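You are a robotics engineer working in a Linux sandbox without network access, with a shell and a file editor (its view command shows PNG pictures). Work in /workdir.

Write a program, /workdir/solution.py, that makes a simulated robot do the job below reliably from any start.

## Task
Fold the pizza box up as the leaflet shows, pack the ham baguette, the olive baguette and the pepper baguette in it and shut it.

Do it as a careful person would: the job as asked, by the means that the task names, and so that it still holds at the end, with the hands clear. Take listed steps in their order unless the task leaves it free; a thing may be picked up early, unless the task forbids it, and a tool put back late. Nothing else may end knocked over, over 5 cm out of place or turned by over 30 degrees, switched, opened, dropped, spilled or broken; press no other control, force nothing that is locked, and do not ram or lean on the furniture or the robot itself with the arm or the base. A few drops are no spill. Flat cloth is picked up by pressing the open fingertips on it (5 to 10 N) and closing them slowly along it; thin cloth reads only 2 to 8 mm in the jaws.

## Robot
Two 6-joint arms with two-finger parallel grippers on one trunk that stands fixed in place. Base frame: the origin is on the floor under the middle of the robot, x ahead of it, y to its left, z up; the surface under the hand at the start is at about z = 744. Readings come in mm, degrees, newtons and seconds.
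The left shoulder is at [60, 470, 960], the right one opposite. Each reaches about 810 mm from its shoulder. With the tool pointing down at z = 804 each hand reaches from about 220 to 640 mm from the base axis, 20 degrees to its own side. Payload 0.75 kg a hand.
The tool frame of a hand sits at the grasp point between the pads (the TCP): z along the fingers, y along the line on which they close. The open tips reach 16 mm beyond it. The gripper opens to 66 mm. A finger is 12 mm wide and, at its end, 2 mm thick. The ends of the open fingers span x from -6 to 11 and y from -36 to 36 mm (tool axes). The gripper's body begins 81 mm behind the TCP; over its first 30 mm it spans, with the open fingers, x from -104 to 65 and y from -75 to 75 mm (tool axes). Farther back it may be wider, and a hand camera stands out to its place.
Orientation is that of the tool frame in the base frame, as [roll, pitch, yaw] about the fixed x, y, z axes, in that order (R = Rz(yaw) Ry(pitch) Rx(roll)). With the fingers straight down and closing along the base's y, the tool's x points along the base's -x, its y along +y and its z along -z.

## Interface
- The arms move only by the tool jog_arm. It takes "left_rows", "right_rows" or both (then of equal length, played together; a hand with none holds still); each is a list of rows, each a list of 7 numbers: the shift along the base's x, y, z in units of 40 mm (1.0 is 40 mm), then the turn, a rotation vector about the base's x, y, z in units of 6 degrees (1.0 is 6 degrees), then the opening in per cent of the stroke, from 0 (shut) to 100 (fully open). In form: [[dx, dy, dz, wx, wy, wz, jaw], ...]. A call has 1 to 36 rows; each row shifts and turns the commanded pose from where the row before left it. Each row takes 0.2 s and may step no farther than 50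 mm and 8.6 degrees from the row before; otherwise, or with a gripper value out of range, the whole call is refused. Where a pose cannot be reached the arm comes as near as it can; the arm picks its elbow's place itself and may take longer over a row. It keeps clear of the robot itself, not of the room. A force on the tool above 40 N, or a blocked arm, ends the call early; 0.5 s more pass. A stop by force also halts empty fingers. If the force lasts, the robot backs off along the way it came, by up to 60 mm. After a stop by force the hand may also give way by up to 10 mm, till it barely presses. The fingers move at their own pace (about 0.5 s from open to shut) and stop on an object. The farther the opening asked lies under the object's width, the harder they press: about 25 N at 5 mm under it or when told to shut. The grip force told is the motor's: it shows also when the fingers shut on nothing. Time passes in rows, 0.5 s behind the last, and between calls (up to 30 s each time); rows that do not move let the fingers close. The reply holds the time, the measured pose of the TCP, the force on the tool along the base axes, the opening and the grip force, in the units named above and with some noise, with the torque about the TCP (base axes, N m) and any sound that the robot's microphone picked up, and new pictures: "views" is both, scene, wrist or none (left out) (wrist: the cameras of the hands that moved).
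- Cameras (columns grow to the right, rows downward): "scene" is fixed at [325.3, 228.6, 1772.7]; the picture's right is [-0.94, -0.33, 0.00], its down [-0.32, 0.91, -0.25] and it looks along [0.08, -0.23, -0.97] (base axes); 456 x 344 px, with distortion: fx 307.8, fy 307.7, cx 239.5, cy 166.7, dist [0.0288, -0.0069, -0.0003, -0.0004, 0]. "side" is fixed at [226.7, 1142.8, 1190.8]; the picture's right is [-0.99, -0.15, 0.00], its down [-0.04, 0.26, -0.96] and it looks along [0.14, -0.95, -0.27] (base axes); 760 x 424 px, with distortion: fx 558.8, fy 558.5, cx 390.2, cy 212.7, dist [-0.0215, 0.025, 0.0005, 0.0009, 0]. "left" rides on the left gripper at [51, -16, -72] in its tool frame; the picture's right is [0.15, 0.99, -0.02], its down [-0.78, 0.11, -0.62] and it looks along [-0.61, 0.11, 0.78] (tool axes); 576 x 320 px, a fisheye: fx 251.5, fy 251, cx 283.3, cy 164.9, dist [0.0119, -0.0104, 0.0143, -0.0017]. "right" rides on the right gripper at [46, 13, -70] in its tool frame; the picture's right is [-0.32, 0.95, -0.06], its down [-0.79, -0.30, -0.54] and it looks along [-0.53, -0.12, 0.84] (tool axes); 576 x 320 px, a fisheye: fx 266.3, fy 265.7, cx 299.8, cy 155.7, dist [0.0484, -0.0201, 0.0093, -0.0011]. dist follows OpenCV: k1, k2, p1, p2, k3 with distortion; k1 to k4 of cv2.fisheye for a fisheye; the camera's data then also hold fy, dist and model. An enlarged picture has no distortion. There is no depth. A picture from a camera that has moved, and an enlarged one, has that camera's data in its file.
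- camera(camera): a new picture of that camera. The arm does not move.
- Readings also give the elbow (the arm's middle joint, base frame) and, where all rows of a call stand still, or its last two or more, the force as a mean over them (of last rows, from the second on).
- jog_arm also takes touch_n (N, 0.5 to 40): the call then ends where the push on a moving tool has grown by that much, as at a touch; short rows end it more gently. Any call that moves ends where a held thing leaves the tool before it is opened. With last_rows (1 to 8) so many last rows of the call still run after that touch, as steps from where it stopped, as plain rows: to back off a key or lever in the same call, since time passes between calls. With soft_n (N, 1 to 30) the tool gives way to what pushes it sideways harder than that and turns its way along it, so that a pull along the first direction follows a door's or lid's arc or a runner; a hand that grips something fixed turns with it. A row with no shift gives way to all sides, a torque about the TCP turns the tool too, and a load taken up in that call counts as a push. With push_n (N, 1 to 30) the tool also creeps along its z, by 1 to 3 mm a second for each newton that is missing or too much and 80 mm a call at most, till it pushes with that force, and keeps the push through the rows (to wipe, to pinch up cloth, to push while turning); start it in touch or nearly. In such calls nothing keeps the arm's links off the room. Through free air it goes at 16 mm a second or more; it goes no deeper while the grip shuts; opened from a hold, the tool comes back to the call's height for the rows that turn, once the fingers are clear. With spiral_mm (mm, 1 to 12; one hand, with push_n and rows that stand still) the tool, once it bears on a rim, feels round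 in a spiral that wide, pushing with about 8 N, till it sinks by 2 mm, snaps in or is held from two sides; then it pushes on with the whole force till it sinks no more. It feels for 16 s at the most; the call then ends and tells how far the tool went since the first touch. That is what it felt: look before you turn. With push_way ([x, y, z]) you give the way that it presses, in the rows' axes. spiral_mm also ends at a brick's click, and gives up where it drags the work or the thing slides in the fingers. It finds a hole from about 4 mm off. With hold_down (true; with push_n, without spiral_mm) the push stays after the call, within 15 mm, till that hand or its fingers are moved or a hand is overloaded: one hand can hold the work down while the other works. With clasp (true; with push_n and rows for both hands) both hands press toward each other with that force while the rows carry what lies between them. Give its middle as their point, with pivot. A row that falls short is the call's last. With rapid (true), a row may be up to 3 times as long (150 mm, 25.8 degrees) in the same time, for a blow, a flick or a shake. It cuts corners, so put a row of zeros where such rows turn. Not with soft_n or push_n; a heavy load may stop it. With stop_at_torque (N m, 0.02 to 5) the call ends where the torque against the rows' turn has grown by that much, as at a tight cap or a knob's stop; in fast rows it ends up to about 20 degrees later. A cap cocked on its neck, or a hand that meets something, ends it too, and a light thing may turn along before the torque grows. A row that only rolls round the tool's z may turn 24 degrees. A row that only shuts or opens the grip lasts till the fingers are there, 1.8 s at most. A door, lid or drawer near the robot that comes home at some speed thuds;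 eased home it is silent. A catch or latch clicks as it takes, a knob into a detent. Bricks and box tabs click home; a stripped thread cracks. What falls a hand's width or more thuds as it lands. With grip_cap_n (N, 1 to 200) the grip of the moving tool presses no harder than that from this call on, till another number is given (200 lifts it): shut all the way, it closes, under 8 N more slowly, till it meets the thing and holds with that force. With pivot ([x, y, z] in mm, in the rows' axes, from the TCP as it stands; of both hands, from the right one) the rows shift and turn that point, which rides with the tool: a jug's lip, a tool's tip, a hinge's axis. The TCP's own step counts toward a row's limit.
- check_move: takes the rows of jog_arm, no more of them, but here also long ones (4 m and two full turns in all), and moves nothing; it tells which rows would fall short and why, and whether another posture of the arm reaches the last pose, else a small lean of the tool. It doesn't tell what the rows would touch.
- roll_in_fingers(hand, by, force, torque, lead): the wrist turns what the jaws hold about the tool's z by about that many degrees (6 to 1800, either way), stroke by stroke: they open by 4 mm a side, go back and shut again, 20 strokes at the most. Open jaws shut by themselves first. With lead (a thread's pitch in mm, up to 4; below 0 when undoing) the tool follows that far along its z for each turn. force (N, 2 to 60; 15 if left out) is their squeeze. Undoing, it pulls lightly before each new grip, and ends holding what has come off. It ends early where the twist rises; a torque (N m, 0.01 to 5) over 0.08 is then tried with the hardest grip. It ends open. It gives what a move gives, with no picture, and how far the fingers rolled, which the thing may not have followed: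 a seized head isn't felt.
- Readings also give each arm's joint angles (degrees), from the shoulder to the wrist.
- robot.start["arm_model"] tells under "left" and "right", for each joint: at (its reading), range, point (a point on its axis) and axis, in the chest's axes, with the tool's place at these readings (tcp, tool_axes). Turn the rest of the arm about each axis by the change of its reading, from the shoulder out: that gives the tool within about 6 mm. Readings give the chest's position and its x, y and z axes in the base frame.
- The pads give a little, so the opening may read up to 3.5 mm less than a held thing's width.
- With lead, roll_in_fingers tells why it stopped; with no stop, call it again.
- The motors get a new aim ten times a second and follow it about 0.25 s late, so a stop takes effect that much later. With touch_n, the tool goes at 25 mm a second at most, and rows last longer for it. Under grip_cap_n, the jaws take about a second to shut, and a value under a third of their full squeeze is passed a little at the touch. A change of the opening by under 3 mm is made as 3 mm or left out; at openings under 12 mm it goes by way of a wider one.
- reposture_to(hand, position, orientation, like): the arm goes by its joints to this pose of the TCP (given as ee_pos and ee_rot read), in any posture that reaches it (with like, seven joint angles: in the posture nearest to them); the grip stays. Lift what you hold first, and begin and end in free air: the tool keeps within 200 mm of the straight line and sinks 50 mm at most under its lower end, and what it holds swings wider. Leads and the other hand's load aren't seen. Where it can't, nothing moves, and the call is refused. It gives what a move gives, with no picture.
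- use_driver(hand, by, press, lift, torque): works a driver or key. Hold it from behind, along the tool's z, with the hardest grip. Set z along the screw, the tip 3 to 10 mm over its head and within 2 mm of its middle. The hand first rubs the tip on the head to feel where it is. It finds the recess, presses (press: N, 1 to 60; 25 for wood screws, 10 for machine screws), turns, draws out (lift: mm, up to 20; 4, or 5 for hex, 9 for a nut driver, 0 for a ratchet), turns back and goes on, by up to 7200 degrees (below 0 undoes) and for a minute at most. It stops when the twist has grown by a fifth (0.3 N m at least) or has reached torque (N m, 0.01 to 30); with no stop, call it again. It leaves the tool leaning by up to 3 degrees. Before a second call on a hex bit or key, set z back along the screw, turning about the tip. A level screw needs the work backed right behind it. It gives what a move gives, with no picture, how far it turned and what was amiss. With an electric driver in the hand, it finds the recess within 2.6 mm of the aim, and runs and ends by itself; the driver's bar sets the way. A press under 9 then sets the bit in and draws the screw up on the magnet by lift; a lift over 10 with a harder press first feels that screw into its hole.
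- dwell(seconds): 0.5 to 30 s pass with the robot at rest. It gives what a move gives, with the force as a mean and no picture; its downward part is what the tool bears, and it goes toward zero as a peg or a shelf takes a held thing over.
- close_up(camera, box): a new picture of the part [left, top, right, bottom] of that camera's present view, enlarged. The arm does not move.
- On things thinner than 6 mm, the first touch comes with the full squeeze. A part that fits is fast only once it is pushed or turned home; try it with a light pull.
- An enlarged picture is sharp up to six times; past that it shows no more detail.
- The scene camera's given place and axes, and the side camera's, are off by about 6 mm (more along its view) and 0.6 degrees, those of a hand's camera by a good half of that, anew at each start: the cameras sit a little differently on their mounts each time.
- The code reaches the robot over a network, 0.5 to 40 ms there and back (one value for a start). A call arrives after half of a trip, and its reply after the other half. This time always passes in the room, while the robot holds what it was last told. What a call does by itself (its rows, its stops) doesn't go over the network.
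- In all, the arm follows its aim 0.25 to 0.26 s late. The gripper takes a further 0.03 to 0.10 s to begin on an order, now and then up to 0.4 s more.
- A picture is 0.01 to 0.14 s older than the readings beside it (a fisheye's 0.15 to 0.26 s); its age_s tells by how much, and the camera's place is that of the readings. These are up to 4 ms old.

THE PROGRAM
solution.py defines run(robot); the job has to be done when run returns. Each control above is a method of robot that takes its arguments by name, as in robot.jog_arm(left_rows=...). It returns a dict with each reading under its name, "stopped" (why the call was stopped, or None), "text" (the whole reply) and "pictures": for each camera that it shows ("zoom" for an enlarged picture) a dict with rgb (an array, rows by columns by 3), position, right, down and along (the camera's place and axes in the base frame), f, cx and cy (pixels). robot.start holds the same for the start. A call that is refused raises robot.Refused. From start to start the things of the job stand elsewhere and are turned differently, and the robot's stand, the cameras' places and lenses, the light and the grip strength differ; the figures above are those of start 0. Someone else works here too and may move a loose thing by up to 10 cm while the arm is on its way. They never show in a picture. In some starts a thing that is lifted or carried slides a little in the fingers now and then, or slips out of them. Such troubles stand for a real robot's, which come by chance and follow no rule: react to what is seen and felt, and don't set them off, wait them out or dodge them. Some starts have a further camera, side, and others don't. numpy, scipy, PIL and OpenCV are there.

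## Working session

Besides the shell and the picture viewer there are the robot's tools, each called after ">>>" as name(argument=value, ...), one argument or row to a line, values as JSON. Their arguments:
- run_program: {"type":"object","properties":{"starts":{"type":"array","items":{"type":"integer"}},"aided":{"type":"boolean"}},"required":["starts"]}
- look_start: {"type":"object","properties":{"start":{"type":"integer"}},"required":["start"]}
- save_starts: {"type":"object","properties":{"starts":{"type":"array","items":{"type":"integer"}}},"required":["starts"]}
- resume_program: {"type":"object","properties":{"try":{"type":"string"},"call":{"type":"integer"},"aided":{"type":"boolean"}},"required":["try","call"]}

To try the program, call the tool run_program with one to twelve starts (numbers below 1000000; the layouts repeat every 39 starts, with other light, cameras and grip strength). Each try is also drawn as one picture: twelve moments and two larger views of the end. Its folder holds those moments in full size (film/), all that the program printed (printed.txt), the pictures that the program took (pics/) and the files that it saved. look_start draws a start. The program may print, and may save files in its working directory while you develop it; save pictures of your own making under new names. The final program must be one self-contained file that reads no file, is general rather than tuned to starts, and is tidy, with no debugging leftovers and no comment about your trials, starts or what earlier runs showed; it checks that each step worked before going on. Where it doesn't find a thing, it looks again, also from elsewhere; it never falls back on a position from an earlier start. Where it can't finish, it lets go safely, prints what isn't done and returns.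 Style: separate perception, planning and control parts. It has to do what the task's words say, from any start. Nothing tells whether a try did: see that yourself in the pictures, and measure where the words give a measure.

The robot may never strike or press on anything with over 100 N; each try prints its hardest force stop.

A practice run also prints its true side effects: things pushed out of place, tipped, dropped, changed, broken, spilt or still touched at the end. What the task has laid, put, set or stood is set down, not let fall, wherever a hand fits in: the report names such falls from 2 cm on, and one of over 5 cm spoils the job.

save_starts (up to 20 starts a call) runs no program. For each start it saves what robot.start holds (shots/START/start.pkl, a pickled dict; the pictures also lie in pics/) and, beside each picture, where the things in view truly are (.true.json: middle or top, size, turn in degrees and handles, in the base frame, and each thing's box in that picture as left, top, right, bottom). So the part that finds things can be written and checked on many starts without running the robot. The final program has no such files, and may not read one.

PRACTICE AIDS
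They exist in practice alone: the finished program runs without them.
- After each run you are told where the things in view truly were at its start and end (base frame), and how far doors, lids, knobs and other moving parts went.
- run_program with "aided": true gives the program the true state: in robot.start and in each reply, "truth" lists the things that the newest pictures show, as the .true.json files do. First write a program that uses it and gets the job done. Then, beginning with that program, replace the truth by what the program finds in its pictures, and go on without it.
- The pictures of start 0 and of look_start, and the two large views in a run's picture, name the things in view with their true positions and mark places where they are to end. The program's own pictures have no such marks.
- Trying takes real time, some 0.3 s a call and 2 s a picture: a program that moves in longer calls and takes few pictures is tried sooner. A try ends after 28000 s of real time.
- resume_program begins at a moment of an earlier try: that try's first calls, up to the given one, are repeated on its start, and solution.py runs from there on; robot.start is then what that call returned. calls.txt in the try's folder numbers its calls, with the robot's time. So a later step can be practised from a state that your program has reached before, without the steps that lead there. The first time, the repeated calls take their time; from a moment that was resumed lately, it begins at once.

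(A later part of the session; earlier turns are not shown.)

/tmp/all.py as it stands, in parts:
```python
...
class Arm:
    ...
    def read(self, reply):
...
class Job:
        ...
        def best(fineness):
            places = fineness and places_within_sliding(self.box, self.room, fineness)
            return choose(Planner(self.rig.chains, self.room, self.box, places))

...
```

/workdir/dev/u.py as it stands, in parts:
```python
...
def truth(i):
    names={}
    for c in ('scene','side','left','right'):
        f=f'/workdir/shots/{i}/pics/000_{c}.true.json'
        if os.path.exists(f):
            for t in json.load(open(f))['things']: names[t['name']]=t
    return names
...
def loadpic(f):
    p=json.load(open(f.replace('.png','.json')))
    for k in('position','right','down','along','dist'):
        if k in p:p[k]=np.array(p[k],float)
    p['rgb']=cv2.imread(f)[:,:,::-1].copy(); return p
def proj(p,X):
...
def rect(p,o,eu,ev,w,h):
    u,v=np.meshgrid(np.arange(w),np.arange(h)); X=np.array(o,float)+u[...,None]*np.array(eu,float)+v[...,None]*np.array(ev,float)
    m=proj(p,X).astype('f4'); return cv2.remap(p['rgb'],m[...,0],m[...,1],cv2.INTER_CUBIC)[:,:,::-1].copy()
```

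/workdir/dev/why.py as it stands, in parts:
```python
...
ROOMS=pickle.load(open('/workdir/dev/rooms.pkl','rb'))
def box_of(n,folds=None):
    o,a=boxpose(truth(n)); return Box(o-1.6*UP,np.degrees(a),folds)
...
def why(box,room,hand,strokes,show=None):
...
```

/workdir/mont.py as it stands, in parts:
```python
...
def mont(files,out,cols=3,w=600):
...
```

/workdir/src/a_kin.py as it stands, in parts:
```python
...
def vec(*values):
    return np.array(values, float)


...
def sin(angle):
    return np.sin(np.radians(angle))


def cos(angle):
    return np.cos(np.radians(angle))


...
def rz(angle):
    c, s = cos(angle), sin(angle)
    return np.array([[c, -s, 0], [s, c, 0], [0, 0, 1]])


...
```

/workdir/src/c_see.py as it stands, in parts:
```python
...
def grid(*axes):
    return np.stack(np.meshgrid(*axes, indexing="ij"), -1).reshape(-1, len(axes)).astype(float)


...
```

```bash
cd /workdir && for f in dev/rec.py dev/foldtest.py dev/res.py dev/load.py dev/u.py dev/ed.py dev/why.py last mont.py; do echo "--- $f"; cat $f; done; ./show 050_start21 | cut -c1-150 | grep -v "^ plan" | tail -70
```

```text
--- dev/rec.py
exec(open('/workdir/dev/load.py').read())
def records(run):
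    d=glob.glob(f'/workdir/runs/{run}')[0]; f=open(d+'/views.pkl','rb'); st=d.split('start')[1].split('_')[0]
    s=pickle.load(open(sorted(glob.glob(f'/workdir/runs/*start{st}/start.pkl'))[-1],'rb')); ch={h:Arm(h,s).chain for h in HANDS}; out=[]
    while 1:
        try: out.append(dict(pickle.load(f),chains=ch))
        except EOFError: return out
def setup(r):
    T=Tracker(r['chains'],np.zeros(4)); T.mean,T.cov=r['mean'].copy(),r['cov'].copy(); V=[]
    for cam,raw,col,mount,q in r['views']:
        data=dict(raw,rgb=cv2.imdecode(raw['rgb'],1)); v=View(cam,Picture(data,*col),mount,q); v.rgb=data['rgb']; T.place_camera(v); V.append(v)
    return T,V
def draw(T,v,k=1,text=''):
    T.place_camera(v); im=big(v.rgb,k); c=Contour(T.box,v.picture.position); u=v.picture.project(c.points)
    dots(im,u[c.against_table],(255,0,0),k); dots(im,u[~c.against_table],(0,0,255),k); cv2.putText(im,text,(4,16),0,.55,(0,255,255),1); return im
--- dev/foldtest.py
exec(open('/workdir/dev/rec.py').read())
for run in sys.argv[1:]:
  R=records(run); prev=R[0]['TF']; t0=time.time(); out=[]
  for r in R:
    ch=[n for n in PANELS if abs(r['TF'][n]-prev[n])>12]; old,prev=prev,r['TF']
    if ch:
        T,V=setup(r); moved=MOVED_BY[:,[PANEL_NAMES.index(n) for n in ch]].any(1)
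        for n in np.array(PANEL_NAMES)[moved]: T.assume_fold(n,prev[n]+12 if prev[n]-old[n]>20 and 'inner' not in ch else old[n] if 'inner' not in ch else prev[n],3)
        T.fit(V,~moved); [T.place_camera(v) for v in V]
        for n in np.array(PANEL_NAMES)[moved]:
            a,m=find_fold(T.box,[v.picture for v in V],n); T.assume_fold(n,a,3); out.append(f"{''.join(w[:2] for w in n.split())} {prev[n]:.0f}{a-prev[n]:+.0f} ({m:.0f})")
        out.append('|')
  print(run,*out,round(time.time()-t0))
--- dev/res.py
# emits the state of run RUN after call N as source, for resume_program (job state: as it was when call N+1 returned)
import sys,pickle,glob,base64,zlib,os
run,n=sys.argv[1].split(':'); n=int(n); d=glob.glob(f'/workdir/runs/{run}*')[0]; L=pickle.load(open(d+'/log.pkl','rb')); e=L[n-1]; nx=L[min(n,len(L)-1)]
st=d.split('start')[1].split('_')[0]; s=pickle.load(open(sorted(glob.glob(f'/workdir/runs/*start{st}/start.pkl')+glob.glob(f'/workdir/runs/*start{st}_*/start.pkl'))[-1],'rb'))
for h in e['st']: e['st'][h]['zero']=nx['st'][h]['zero']
print("RESUME=pickle.loads(__import__('zlib').decompress(__import__('base64').b64decode(%r)))"%base64.b64encode(zlib.compress(pickle.dumps(dict(n=n,st=e['st'],job=nx['job'],extra=e.get('extra'),TF=e.get('TF',{}),arm_model=s['arm_model'],cams={k:dict(v,rgb=v['rgb']*0+99) for k,v in s['pictures'].items() if k in('scene','side')})))))
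--- dev/load.py
import glob,time
from dev.u import *
exec(compile(''.join(open(f).read() for f in sorted(glob.glob('/workdir/src/[a-y]_*.py'))),'/tmp/all.py','exec'))
open('/tmp/all.py','w').write(''.join(open(f).read() for f in sorted(glob.glob('/workdir/src/[a-y]_*.py'))))
def dots(im,uv,col,k=1,r=1):
    for u in uv.reshape(-1,2):
        if np.all(np.abs(u)<5000): cv2.circle(im,tuple(int(round(v)) for v in (u+.5)*k-.5),r,col,-1)
def big(rgb,k=2): return cv2.resize(np.ascontiguousarray(rgb[:,:,::-1]),None,fx=k,fy=k,interpolation=cv2.INTER_CUBIC)
--- dev/u.py
import pickle,json,numpy as np,cv2,os,sys
sys.path.insert(0,'/workdir')
from mont import mont
np.set_printoptions(precision=2,suppress=True,linewidth=170)
def start(i): return pickle.load(open(f'/workdir/shots/{i}/start.pkl','rb'))
def truth(i):
    names={}
    for c in ('scene','side','left','right'):
        f=f'/workdir/shots/{i}/pics/000_{c}.true.json'
        if os.path.exists(f):
            for t in json.load(open(f))['things']: names[t['name']]=t
    return names
def boxpose(names):
    mid=np.array([np.array(names[n][k]) for n in names for k in('centre','pivot') if k in names[n] and 'pizza' in n and 'left' not in n and 'right' not in n])[:,:2]
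    u,sv,vt=np.linalg.svd(mid-mid.mean(0)); ey=vt[0]*np.sign(vt[0][1])
    b=names['pizza box']
    z=(sum(b['foot_top_z'])+b['centre'][2])/3
    return np.array([*b['centre'][:2],z]),np.arctan2(-ey[0],ey[1])
def loadpic(f):
    p=json.load(open(f.replace('.png','.json')))
    for k in('position','right','down','along','dist'):
        if k in p:p[k]=np.array(p[k],float)
    p['rgb']=cv2.imread(f)[:,:,::-1].copy(); return p
def proj(p,X):
    d=np.asarray(X,float)-p['position']; x=d@p['right'];y=d@p['down'];z=d@p['along']
    m=p.get('model')
    if m=='fisheye':
        r=np.hypot(x,y)+1e-9; t=np.arctan2(r,z);k=p['dist']; td=t*(1+k[0]*t**2+k[1]*t**4+k[2]*t**6+k[3]*t**8); a=x/r*td;b=y/r*td
    else:
        a=x/z;b=y/z
        if m=='radial':
            k=p['dist'];r2=a*a+b*b;s=1+k[0]*r2+k[1]*r2**2+k[4]*r2**3
            a,b=a*s+2*k[2]*a*b+k[3]*(r2+2*a*a),b*s+k[2]*(r2+2*b*b)+2*k[3]*a*b
    return np.stack([p['f']*a+p['cx'],p.get('fy',p['f'])*b+p['cy']],-1)
def rect(p,o,eu,ev,w,h):
    u,v=np.meshgrid(np.arange(w),np.arange(h)); X=np.array(o,float)+u[...,None]*np.array(eu,float)+v[...,None]*np.array(ev,float)
    m=proj(p,X).astype('f4'); return cv2.remap(p['rgb'],m[...,0],m[...,1],cv2.INTER_CUBIC)[:,:,::-1].copy()
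--- dev/ed.py
def sub(f,*pairs):
    f='/workdir/'+(f if '/' in f else 'src/'+f); s=open(f).read()
    for a,b in zip(pairs[::2],pairs[1::2]):
        assert s.count(a)==1,(f,s.count(a),a); s=s.replace(a,b)
    open(f,'w').write(s)
def cut(f,a,b,new):
    f='/workdir/'+(f if '/' in f else 'src/'+f); s=open(f).read(); i=s.index(a); j=s.index(b,i+1) if b else len(s)
    open(f,'w').write(s[:i]+new+s[j:])
--- dev/why.py
exec(open('/workdir/dev/load.py').read())
np.set_printoptions(precision=0)
CH={h:Chain([60,470 if h=='left' else -470,960]) for h in HANDS}
FLAT=dict.fromkeys(PANELS,0.); SIDES=dict(FLAT,far=85,near=85)
TRAYF=dict(FLAT,**{k:89. for k in('far','near',*FRONT)}); EARS=dict(TRAYF,**{'far back ear':87,'near back ear':87}); OPEN=dict(EARS,back=35,flap=51,**{'far wing':92,'near wing':92})
ROOMS=pickle.load(open('/workdir/dev/rooms.pkl','rb'))
def box_of(n,folds=None):
    o,a=boxpose(truth(n)); return Box(o-1.6*UP,np.degrees(a),folds)
def room_of(n):
    t={**ROOMS[n],**truth(n)}; b=box_of(n); P4=lambda k,z=0:vec(*t[k]['centre'][:2],b.origin[2]+z,t[k]['yaw'])
    class E: find_room=lambda s:(P4('leaflet'),(P4('baking tray'),vec(*t['baking tray']['size'][:2],28)),{k:P4(k+' baguette',16) for k in('ham','olive','pepper')})
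    j=Job.__new__(Job); j.eyes=E(); j.eyes.tracker=Tracker(CH,[*b.origin,b.yaw]); j.on_table=[]; j.find_room(); j.room.loaves=j.loaves; return j.room
def why(box,room,hand,strokes,show=None):
    P=Planner(CH,room,box); rows=[]
    for i,s in enumerate(strokes):
        tips,rots,gaps=s.poses(); q=CH[hand].solve(P.everywhere(tips)[0],box.rot@rots); pts=hand_points(tips,rots,gaps)
        sf=np.array([P.surface(k.folds) for k in s.keys]); card=np.where(sf[...,2]>CARD,hand_distance(sf,tips,rots,gaps,spared_points(s.touches)),999).min(1)
        w=box.origin+pts@box.rot.T
        rows.append((min(np.nan_to_num(np.minimum(q-JOINT_LOW,JOINT_HIGH-q),nan=-99).min(),room.clearance(w).min()-5,card.min()-3),i,np.c_[q,tips,gaps,card,pts[:,8:,2].min(1),room.clearance(w).min(1),room.inset(w[:,:4]).min(1)],posture_cost(q),P.cost(hand,s)))
    r=max(rows,key=lambda r:r[0]) if show is None else rows[show]
    print('variant',r[1],'margin',round(r[0]),r[3],r[4],'| q, tip, gap, card, floor, room, inset'); print(np.nan_to_num(r[2],nan=999).round().astype(int))
def costmap(make,folds,yaw=0,room=None,xs=range(280,481,25),ys=range(100,-251,-35),z=742,holds=hold_strokes):
    room=room or Room([PLATFORM],hull_block(rectangle(vec(4000,4000,0)))); st=make(Box(np.zeros(3),0,folds)); print('yaw',yaw,'y:',*ys)
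    for x in xs:
        ps=[Planner(CH,room,Box(vec(x,y,z),yaw,folds)).with_holder(st,holds) for y in ys]
        print(x,*[f'{p.cost:4.1f}{p.hands[0][0]}' if p.box else '  -  ' for p in ps])
--- last
#!/bin/bash
cd /workdir; D=$(ls -d runs/* | sort -V | tail -1); echo $D; cat $D/out.txt | tr -s ' ' | sed 's/\.0\([], ]\)/\1/g'; tail -5 $D/printed.txt; ls $D/s_*png >/dev/null 2>&1 && ./py mont.py /tmp/m.png ${1:-4} ${2:-480} $(ls $D/s_*${3}*.png | sort -V)
--- mont.py
import sys,cv2,numpy as np
def mont(files,out,cols=3,w=600):
    ims=[]
    for f in files:
        im=cv2.imread(f) if isinstance(f,str) else f
        im=cv2.resize(im,(w,int(im.shape[0]*w/im.shape[1])),interpolation=cv2.INTER_CUBIC if w>im.shape[1] else cv2.INTER_AREA)
        if isinstance(f,str): cv2.putText(im,f.split('/')[-1],(4,14),0,0.45,(0,255,255),1)
        ims.append(im)
    h=max(i.shape[0] for i in ims)
    ims=[np.pad(i,((0,h-i.shape[0]),(0,0),(0,0))) for i in ims]
    while len(ims)%cols: ims.append(ims[0]*0)
    cv2.imwrite(out,np.vstack([np.hstack(ims[r:r+cols]) for r in range(0,len(ims),cols)]))
if __name__=='__main__':
    mont(sys.argv[4:],sys.argv[1],int(sys.argv[2]),int(sys.argv[3]))
2 r121/140 d 2 3 -3 0 
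8 s219/231 l108/125 d -5 5 -7 -1 
12 s217/232 l89/99 d -8 3 -6 0 
16 s233/240 l115/131 d -8 3 -6 0 
20 s213/226 l141/153 d -7 0 -5 0 
24 s222/225 l166/177 d -7 1 -5 0 
28 s228/242 r148/161 d -9 -1 -4 0 
32 s219/232 r143/147 d -9 -1 -4 0 
36 s242/255 r89/93 d -9 -1 -4 0 
40 s155/163 r112/121 d -9 -1 -4 0 
44 s241/255 r158/174 d -9 -1 -3 0 
[array([ 1. , 0.1, -0. , -2.1, 2.9, -0.8]), array([ 0.6, 0.2, 0.1, -1.1, 2.1, -2.6])] {'scene': (array([163.1, 148.2, 144.5]), np.float32(0.42231432))
{'ham': array([7.9, 3.5]), 'olive': array([6.6, 5.6]), 'pepper': array([7.2, 3.6])}
50 s192/200 l47/51 r95/97 d -9 -1 -3 0 
56 caught t86 box=357,-64,-8 Ls=5 | 1 0 2 w66 g0 p18
57 crease t92 Ls=140 Lfe=-10 Lbe=-10 | 5 2 5 w26 g0 p14
69 s229/237 l51/57 r59/64 d -9 -1 -3 0 
75 s189/203 l78/84 r93/94 d -9 -1 -3 0 
80 s165/173 l40/42 r105/119 d -9 -1 -3 0 
86 caught t142 box=422,-65,-17 Rs=5 Ls=93 Lfe=-40 Lbe=-40 | -1 -1 2 w66 g4 p18
87 crease t148 box=423,-65,-17 Rs=142 Rfe=-12 Rbe=-12 | -3 4 4 w26 g0 p14
99 s153/164 l34/36 r65/68 d -9 -1 -3 0 
104 s209/223 l142/173 r64/91 d -9 -1 -3 0 
107 crease t182 box=425,-63,-17 Rs=85 Rfe=125 Rbe=-16 | 2 0 1 w37 g1 p0
114 s198/210 l50/55 r47/68 d -9 -1 -2 0 
121 s195/217 l68/68 r70/71 d -9 -1 -2 0 
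127 s218/242 l107/120 r48/51 d -9 -1 -2 0 
131 crease t231 box=372,-35,-1 Rs=81 Ls=86 Rfe=73 Lfe=134 | 2 0 0 w41 g0 p0
138 s176/190 l40/51 r46/58 d -9 -1 -2 0 
143 s220/235 l53/63 r57/61 d -9 -1 -2 0 
149 caught t257 box=373,-33,-2 Ls=83 Lfe=78 fw=2 | 0 -1 -2 w66 g0 p13
156 s206/215 l81/91 r56/68 d -9 -1 -2 0 
161 s234/246 l78/105 r46/57 d -9 -1 -2 0 
167 crease t284 box=375,-32,-2 Rs=83 Rfe=108 Lfe=105 fw=92 wt=66 iw=12 | 2 -3 4 w22 g5 p16
 # 172 ['stopped in row 2 (left hand): the held thing left the tool']
 # 175 ['stopped in row 2 (left hand): the held thing left the tool']
178 tabs t301 Rs=90 Ls=90 Rfe=90 Lfe=90 fw=89 wt=86 iw=78 | 2 -2 3 w20 g25 p0
 # 182 ['heard: click, click']
189 s191/197 l49/49 r55/67 d -8 -1 -2 0 
195 s155/157 l86/87 r42/45 d -8 -1 -2 0 
199 crease t342 box=375,-34,-2 Ls=89 Lbe=149 wt=80 iw=99 | 0 -1 -3 w41 g1 p0
206 s116/118 l77/78 r51/54 d -9 -1 -2 0 
212 s198/203 l40/41 r67/69 d -8 -2 -2 0 
217 s146/148 l48/48 r55/56 d -8 -1 -2 0 
221 crease t388 box=329,35,15 Rbe=151 Lbe=87 | 1 -1 -1 w40 g0 p0
228 s140/141 l63/63 r99/100 d -8 -1 -2 0 
233 s192/196 l35/36 r57/62 d -9 -1 -2 0 
239 caught t414 box=329,34,14 Rbe=88 | 1 1 -1 w66 g0 p11
247 set t426 box=330,33,15 bw=88 lid=9 | -2 2 -1 w2 g29 p8
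254 s190/199 l36/39 r96/118 d -9 -2 -2 0 lid:5/9
259 s168/181 l53/61 d -9 -2 -2 0 back:32/35 lid:5/9
262 set t454 box=331,33,15 bw=31 lid=7 Rw=123 | 1 2 1 w2 g30 p0
269 s162/172 l52/60 r57/65 d -9 -2 -2 0 back:32/36 lid:3/6
274 s175/183 l51/59 r77/102 d -9 -2 -2 0 back:33/36 lid:3/6
278 set t484 box=331,32,15 Lw=122 | 2 3 3 w2 g30 p0
285 s170/180 l47/53 r80/87 d -9 -2 -2 0 
290 s199/207 l37/46 r40/60 d -9 -1 -2 0 
295 set t518 box=331,31,16 bw=35 lid=1 Rw=154 | -2 1 0 w11 g6 p2
302 s192/201 l40/50 d -9 -1 -2 0 
308 s176/179 l36/37 r6/6 d -9 -2 -2 0 
313 s184/191 l22/29 r35/61 d -9 -2 -2 0 
318 set t562 box=331,27,-8 bw=40 Lw=71 | -3 0 1 w11 g0 p2
325 s180/188 l22/25 r39/59 d -9 -1 -2 0 
330 s181/188 l19/24 r46/70 d -9 -1 -2 0 
 # 335 ['stopped in row 2 (right hand): the held thing left the tool']
336 set t592 box=332,22,-9 bw=37 Lw=162 | 1 -1 1 w12 g3 p2
343 s160/186 l13/19 r54/64 d -9 -2 -2 0 
348 s149/173 l66/68 r62/99 d -9 -3 -2 0 
351 set t620 box=331,23,-9 bw=34 lid=3 Lw=95 flap=90 | -2 1 2 w2 g30 p0
358 s148/157 l68/70 r63/68 d -9 -1 -2 0 
```

View /workdir/start0/pics/000_scene.png

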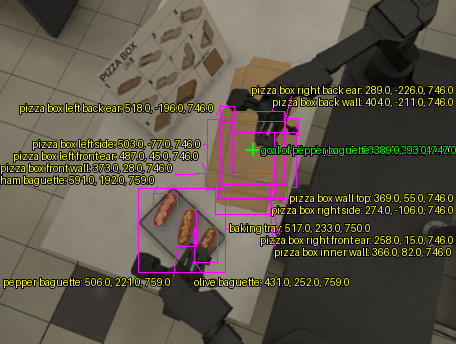

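```bash
cd /workdir && ls pics old | head -30; ls runs | head -5; ls runs/00[1-3]*/ runs/00[1-3]*/pics | head -40; ls runs/050_start21/pics | head -8
```

```text
old:
src_v1

pics:
003_start12
004_start12
005_start12
006_start12
006_start19
runs/003_start12/:
calls.txt
film
film.png
pics
printed.txt
solution.py

runs/003_start12/pics:
000_left.json
000_left.png
000_right.json
000_right.png
000_scene.json
000_scene.png
000_side.json
000_side.png
002_scene.json
002_scene.png
003_zoom.json
003_zoom.png
004_zoom.json
004_zoom.png
005_zoom.json
005_zoom.png
006_zoom.json
006_zoom.png
007_zoom.json
007_zoom.png
008_zoom.json
008_zoom.png
009_zoom.json
009_zoom.png
010_zoom.json
010_zoom.png
011_zoom.json
011_zoom.png
000_left.json
000_left.png
000_right.json
000_right.png
000_scene.json
000_scene.png
000_side.json
000_side.png
```

```bash
cd /workdir && cat > /tmp/t.py <<'E'
exec(open('/workdir/dev/why.py').read())
ims=[]
for n in (12,0,21,5):
    t={**ROOMS[n],**truth(n)}['leaflet']; b=box_of(n); best=None
    fs=glob.glob(f'runs/00[3-6]_start{n}/pics/*zoom.png')+glob.glob(f'runs/050_start{n}/pics/0[0-4]*[te].png')+glob.glob(f'shots/{n}/pics/*.png')
    R=rz(t['yaw']); o=vec(*t['centre'][:2],b.origin[2])+R@vec(-210,-96.5+300*cos(60),300*sin(60)); eu=R@vec(1,0,0); ev=-R@vec(0,cos(60),sin(60))
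    P=o+grid((20,200,400),(20,150,280))@np.array([eu,ev])
    for f in fs:
        p=loadpic(f); u=proj(p,P); H,W=p['rgb'].shape[:2]; ok=((u>0)&(u<(W,H))).all(1).mean(); s=ok**6*cv2.contourArea(cv2.convexHull(np.float32(u)))
        if best is None or s>best[0]: best=s,p
    ims.append(rect(best[1],o,eu*.6,ev*.6,700,500))
mont(ims[:2],'/tmp/m.png',2,640)
E
./py /tmp/t.py
```

```text
(no output)
```

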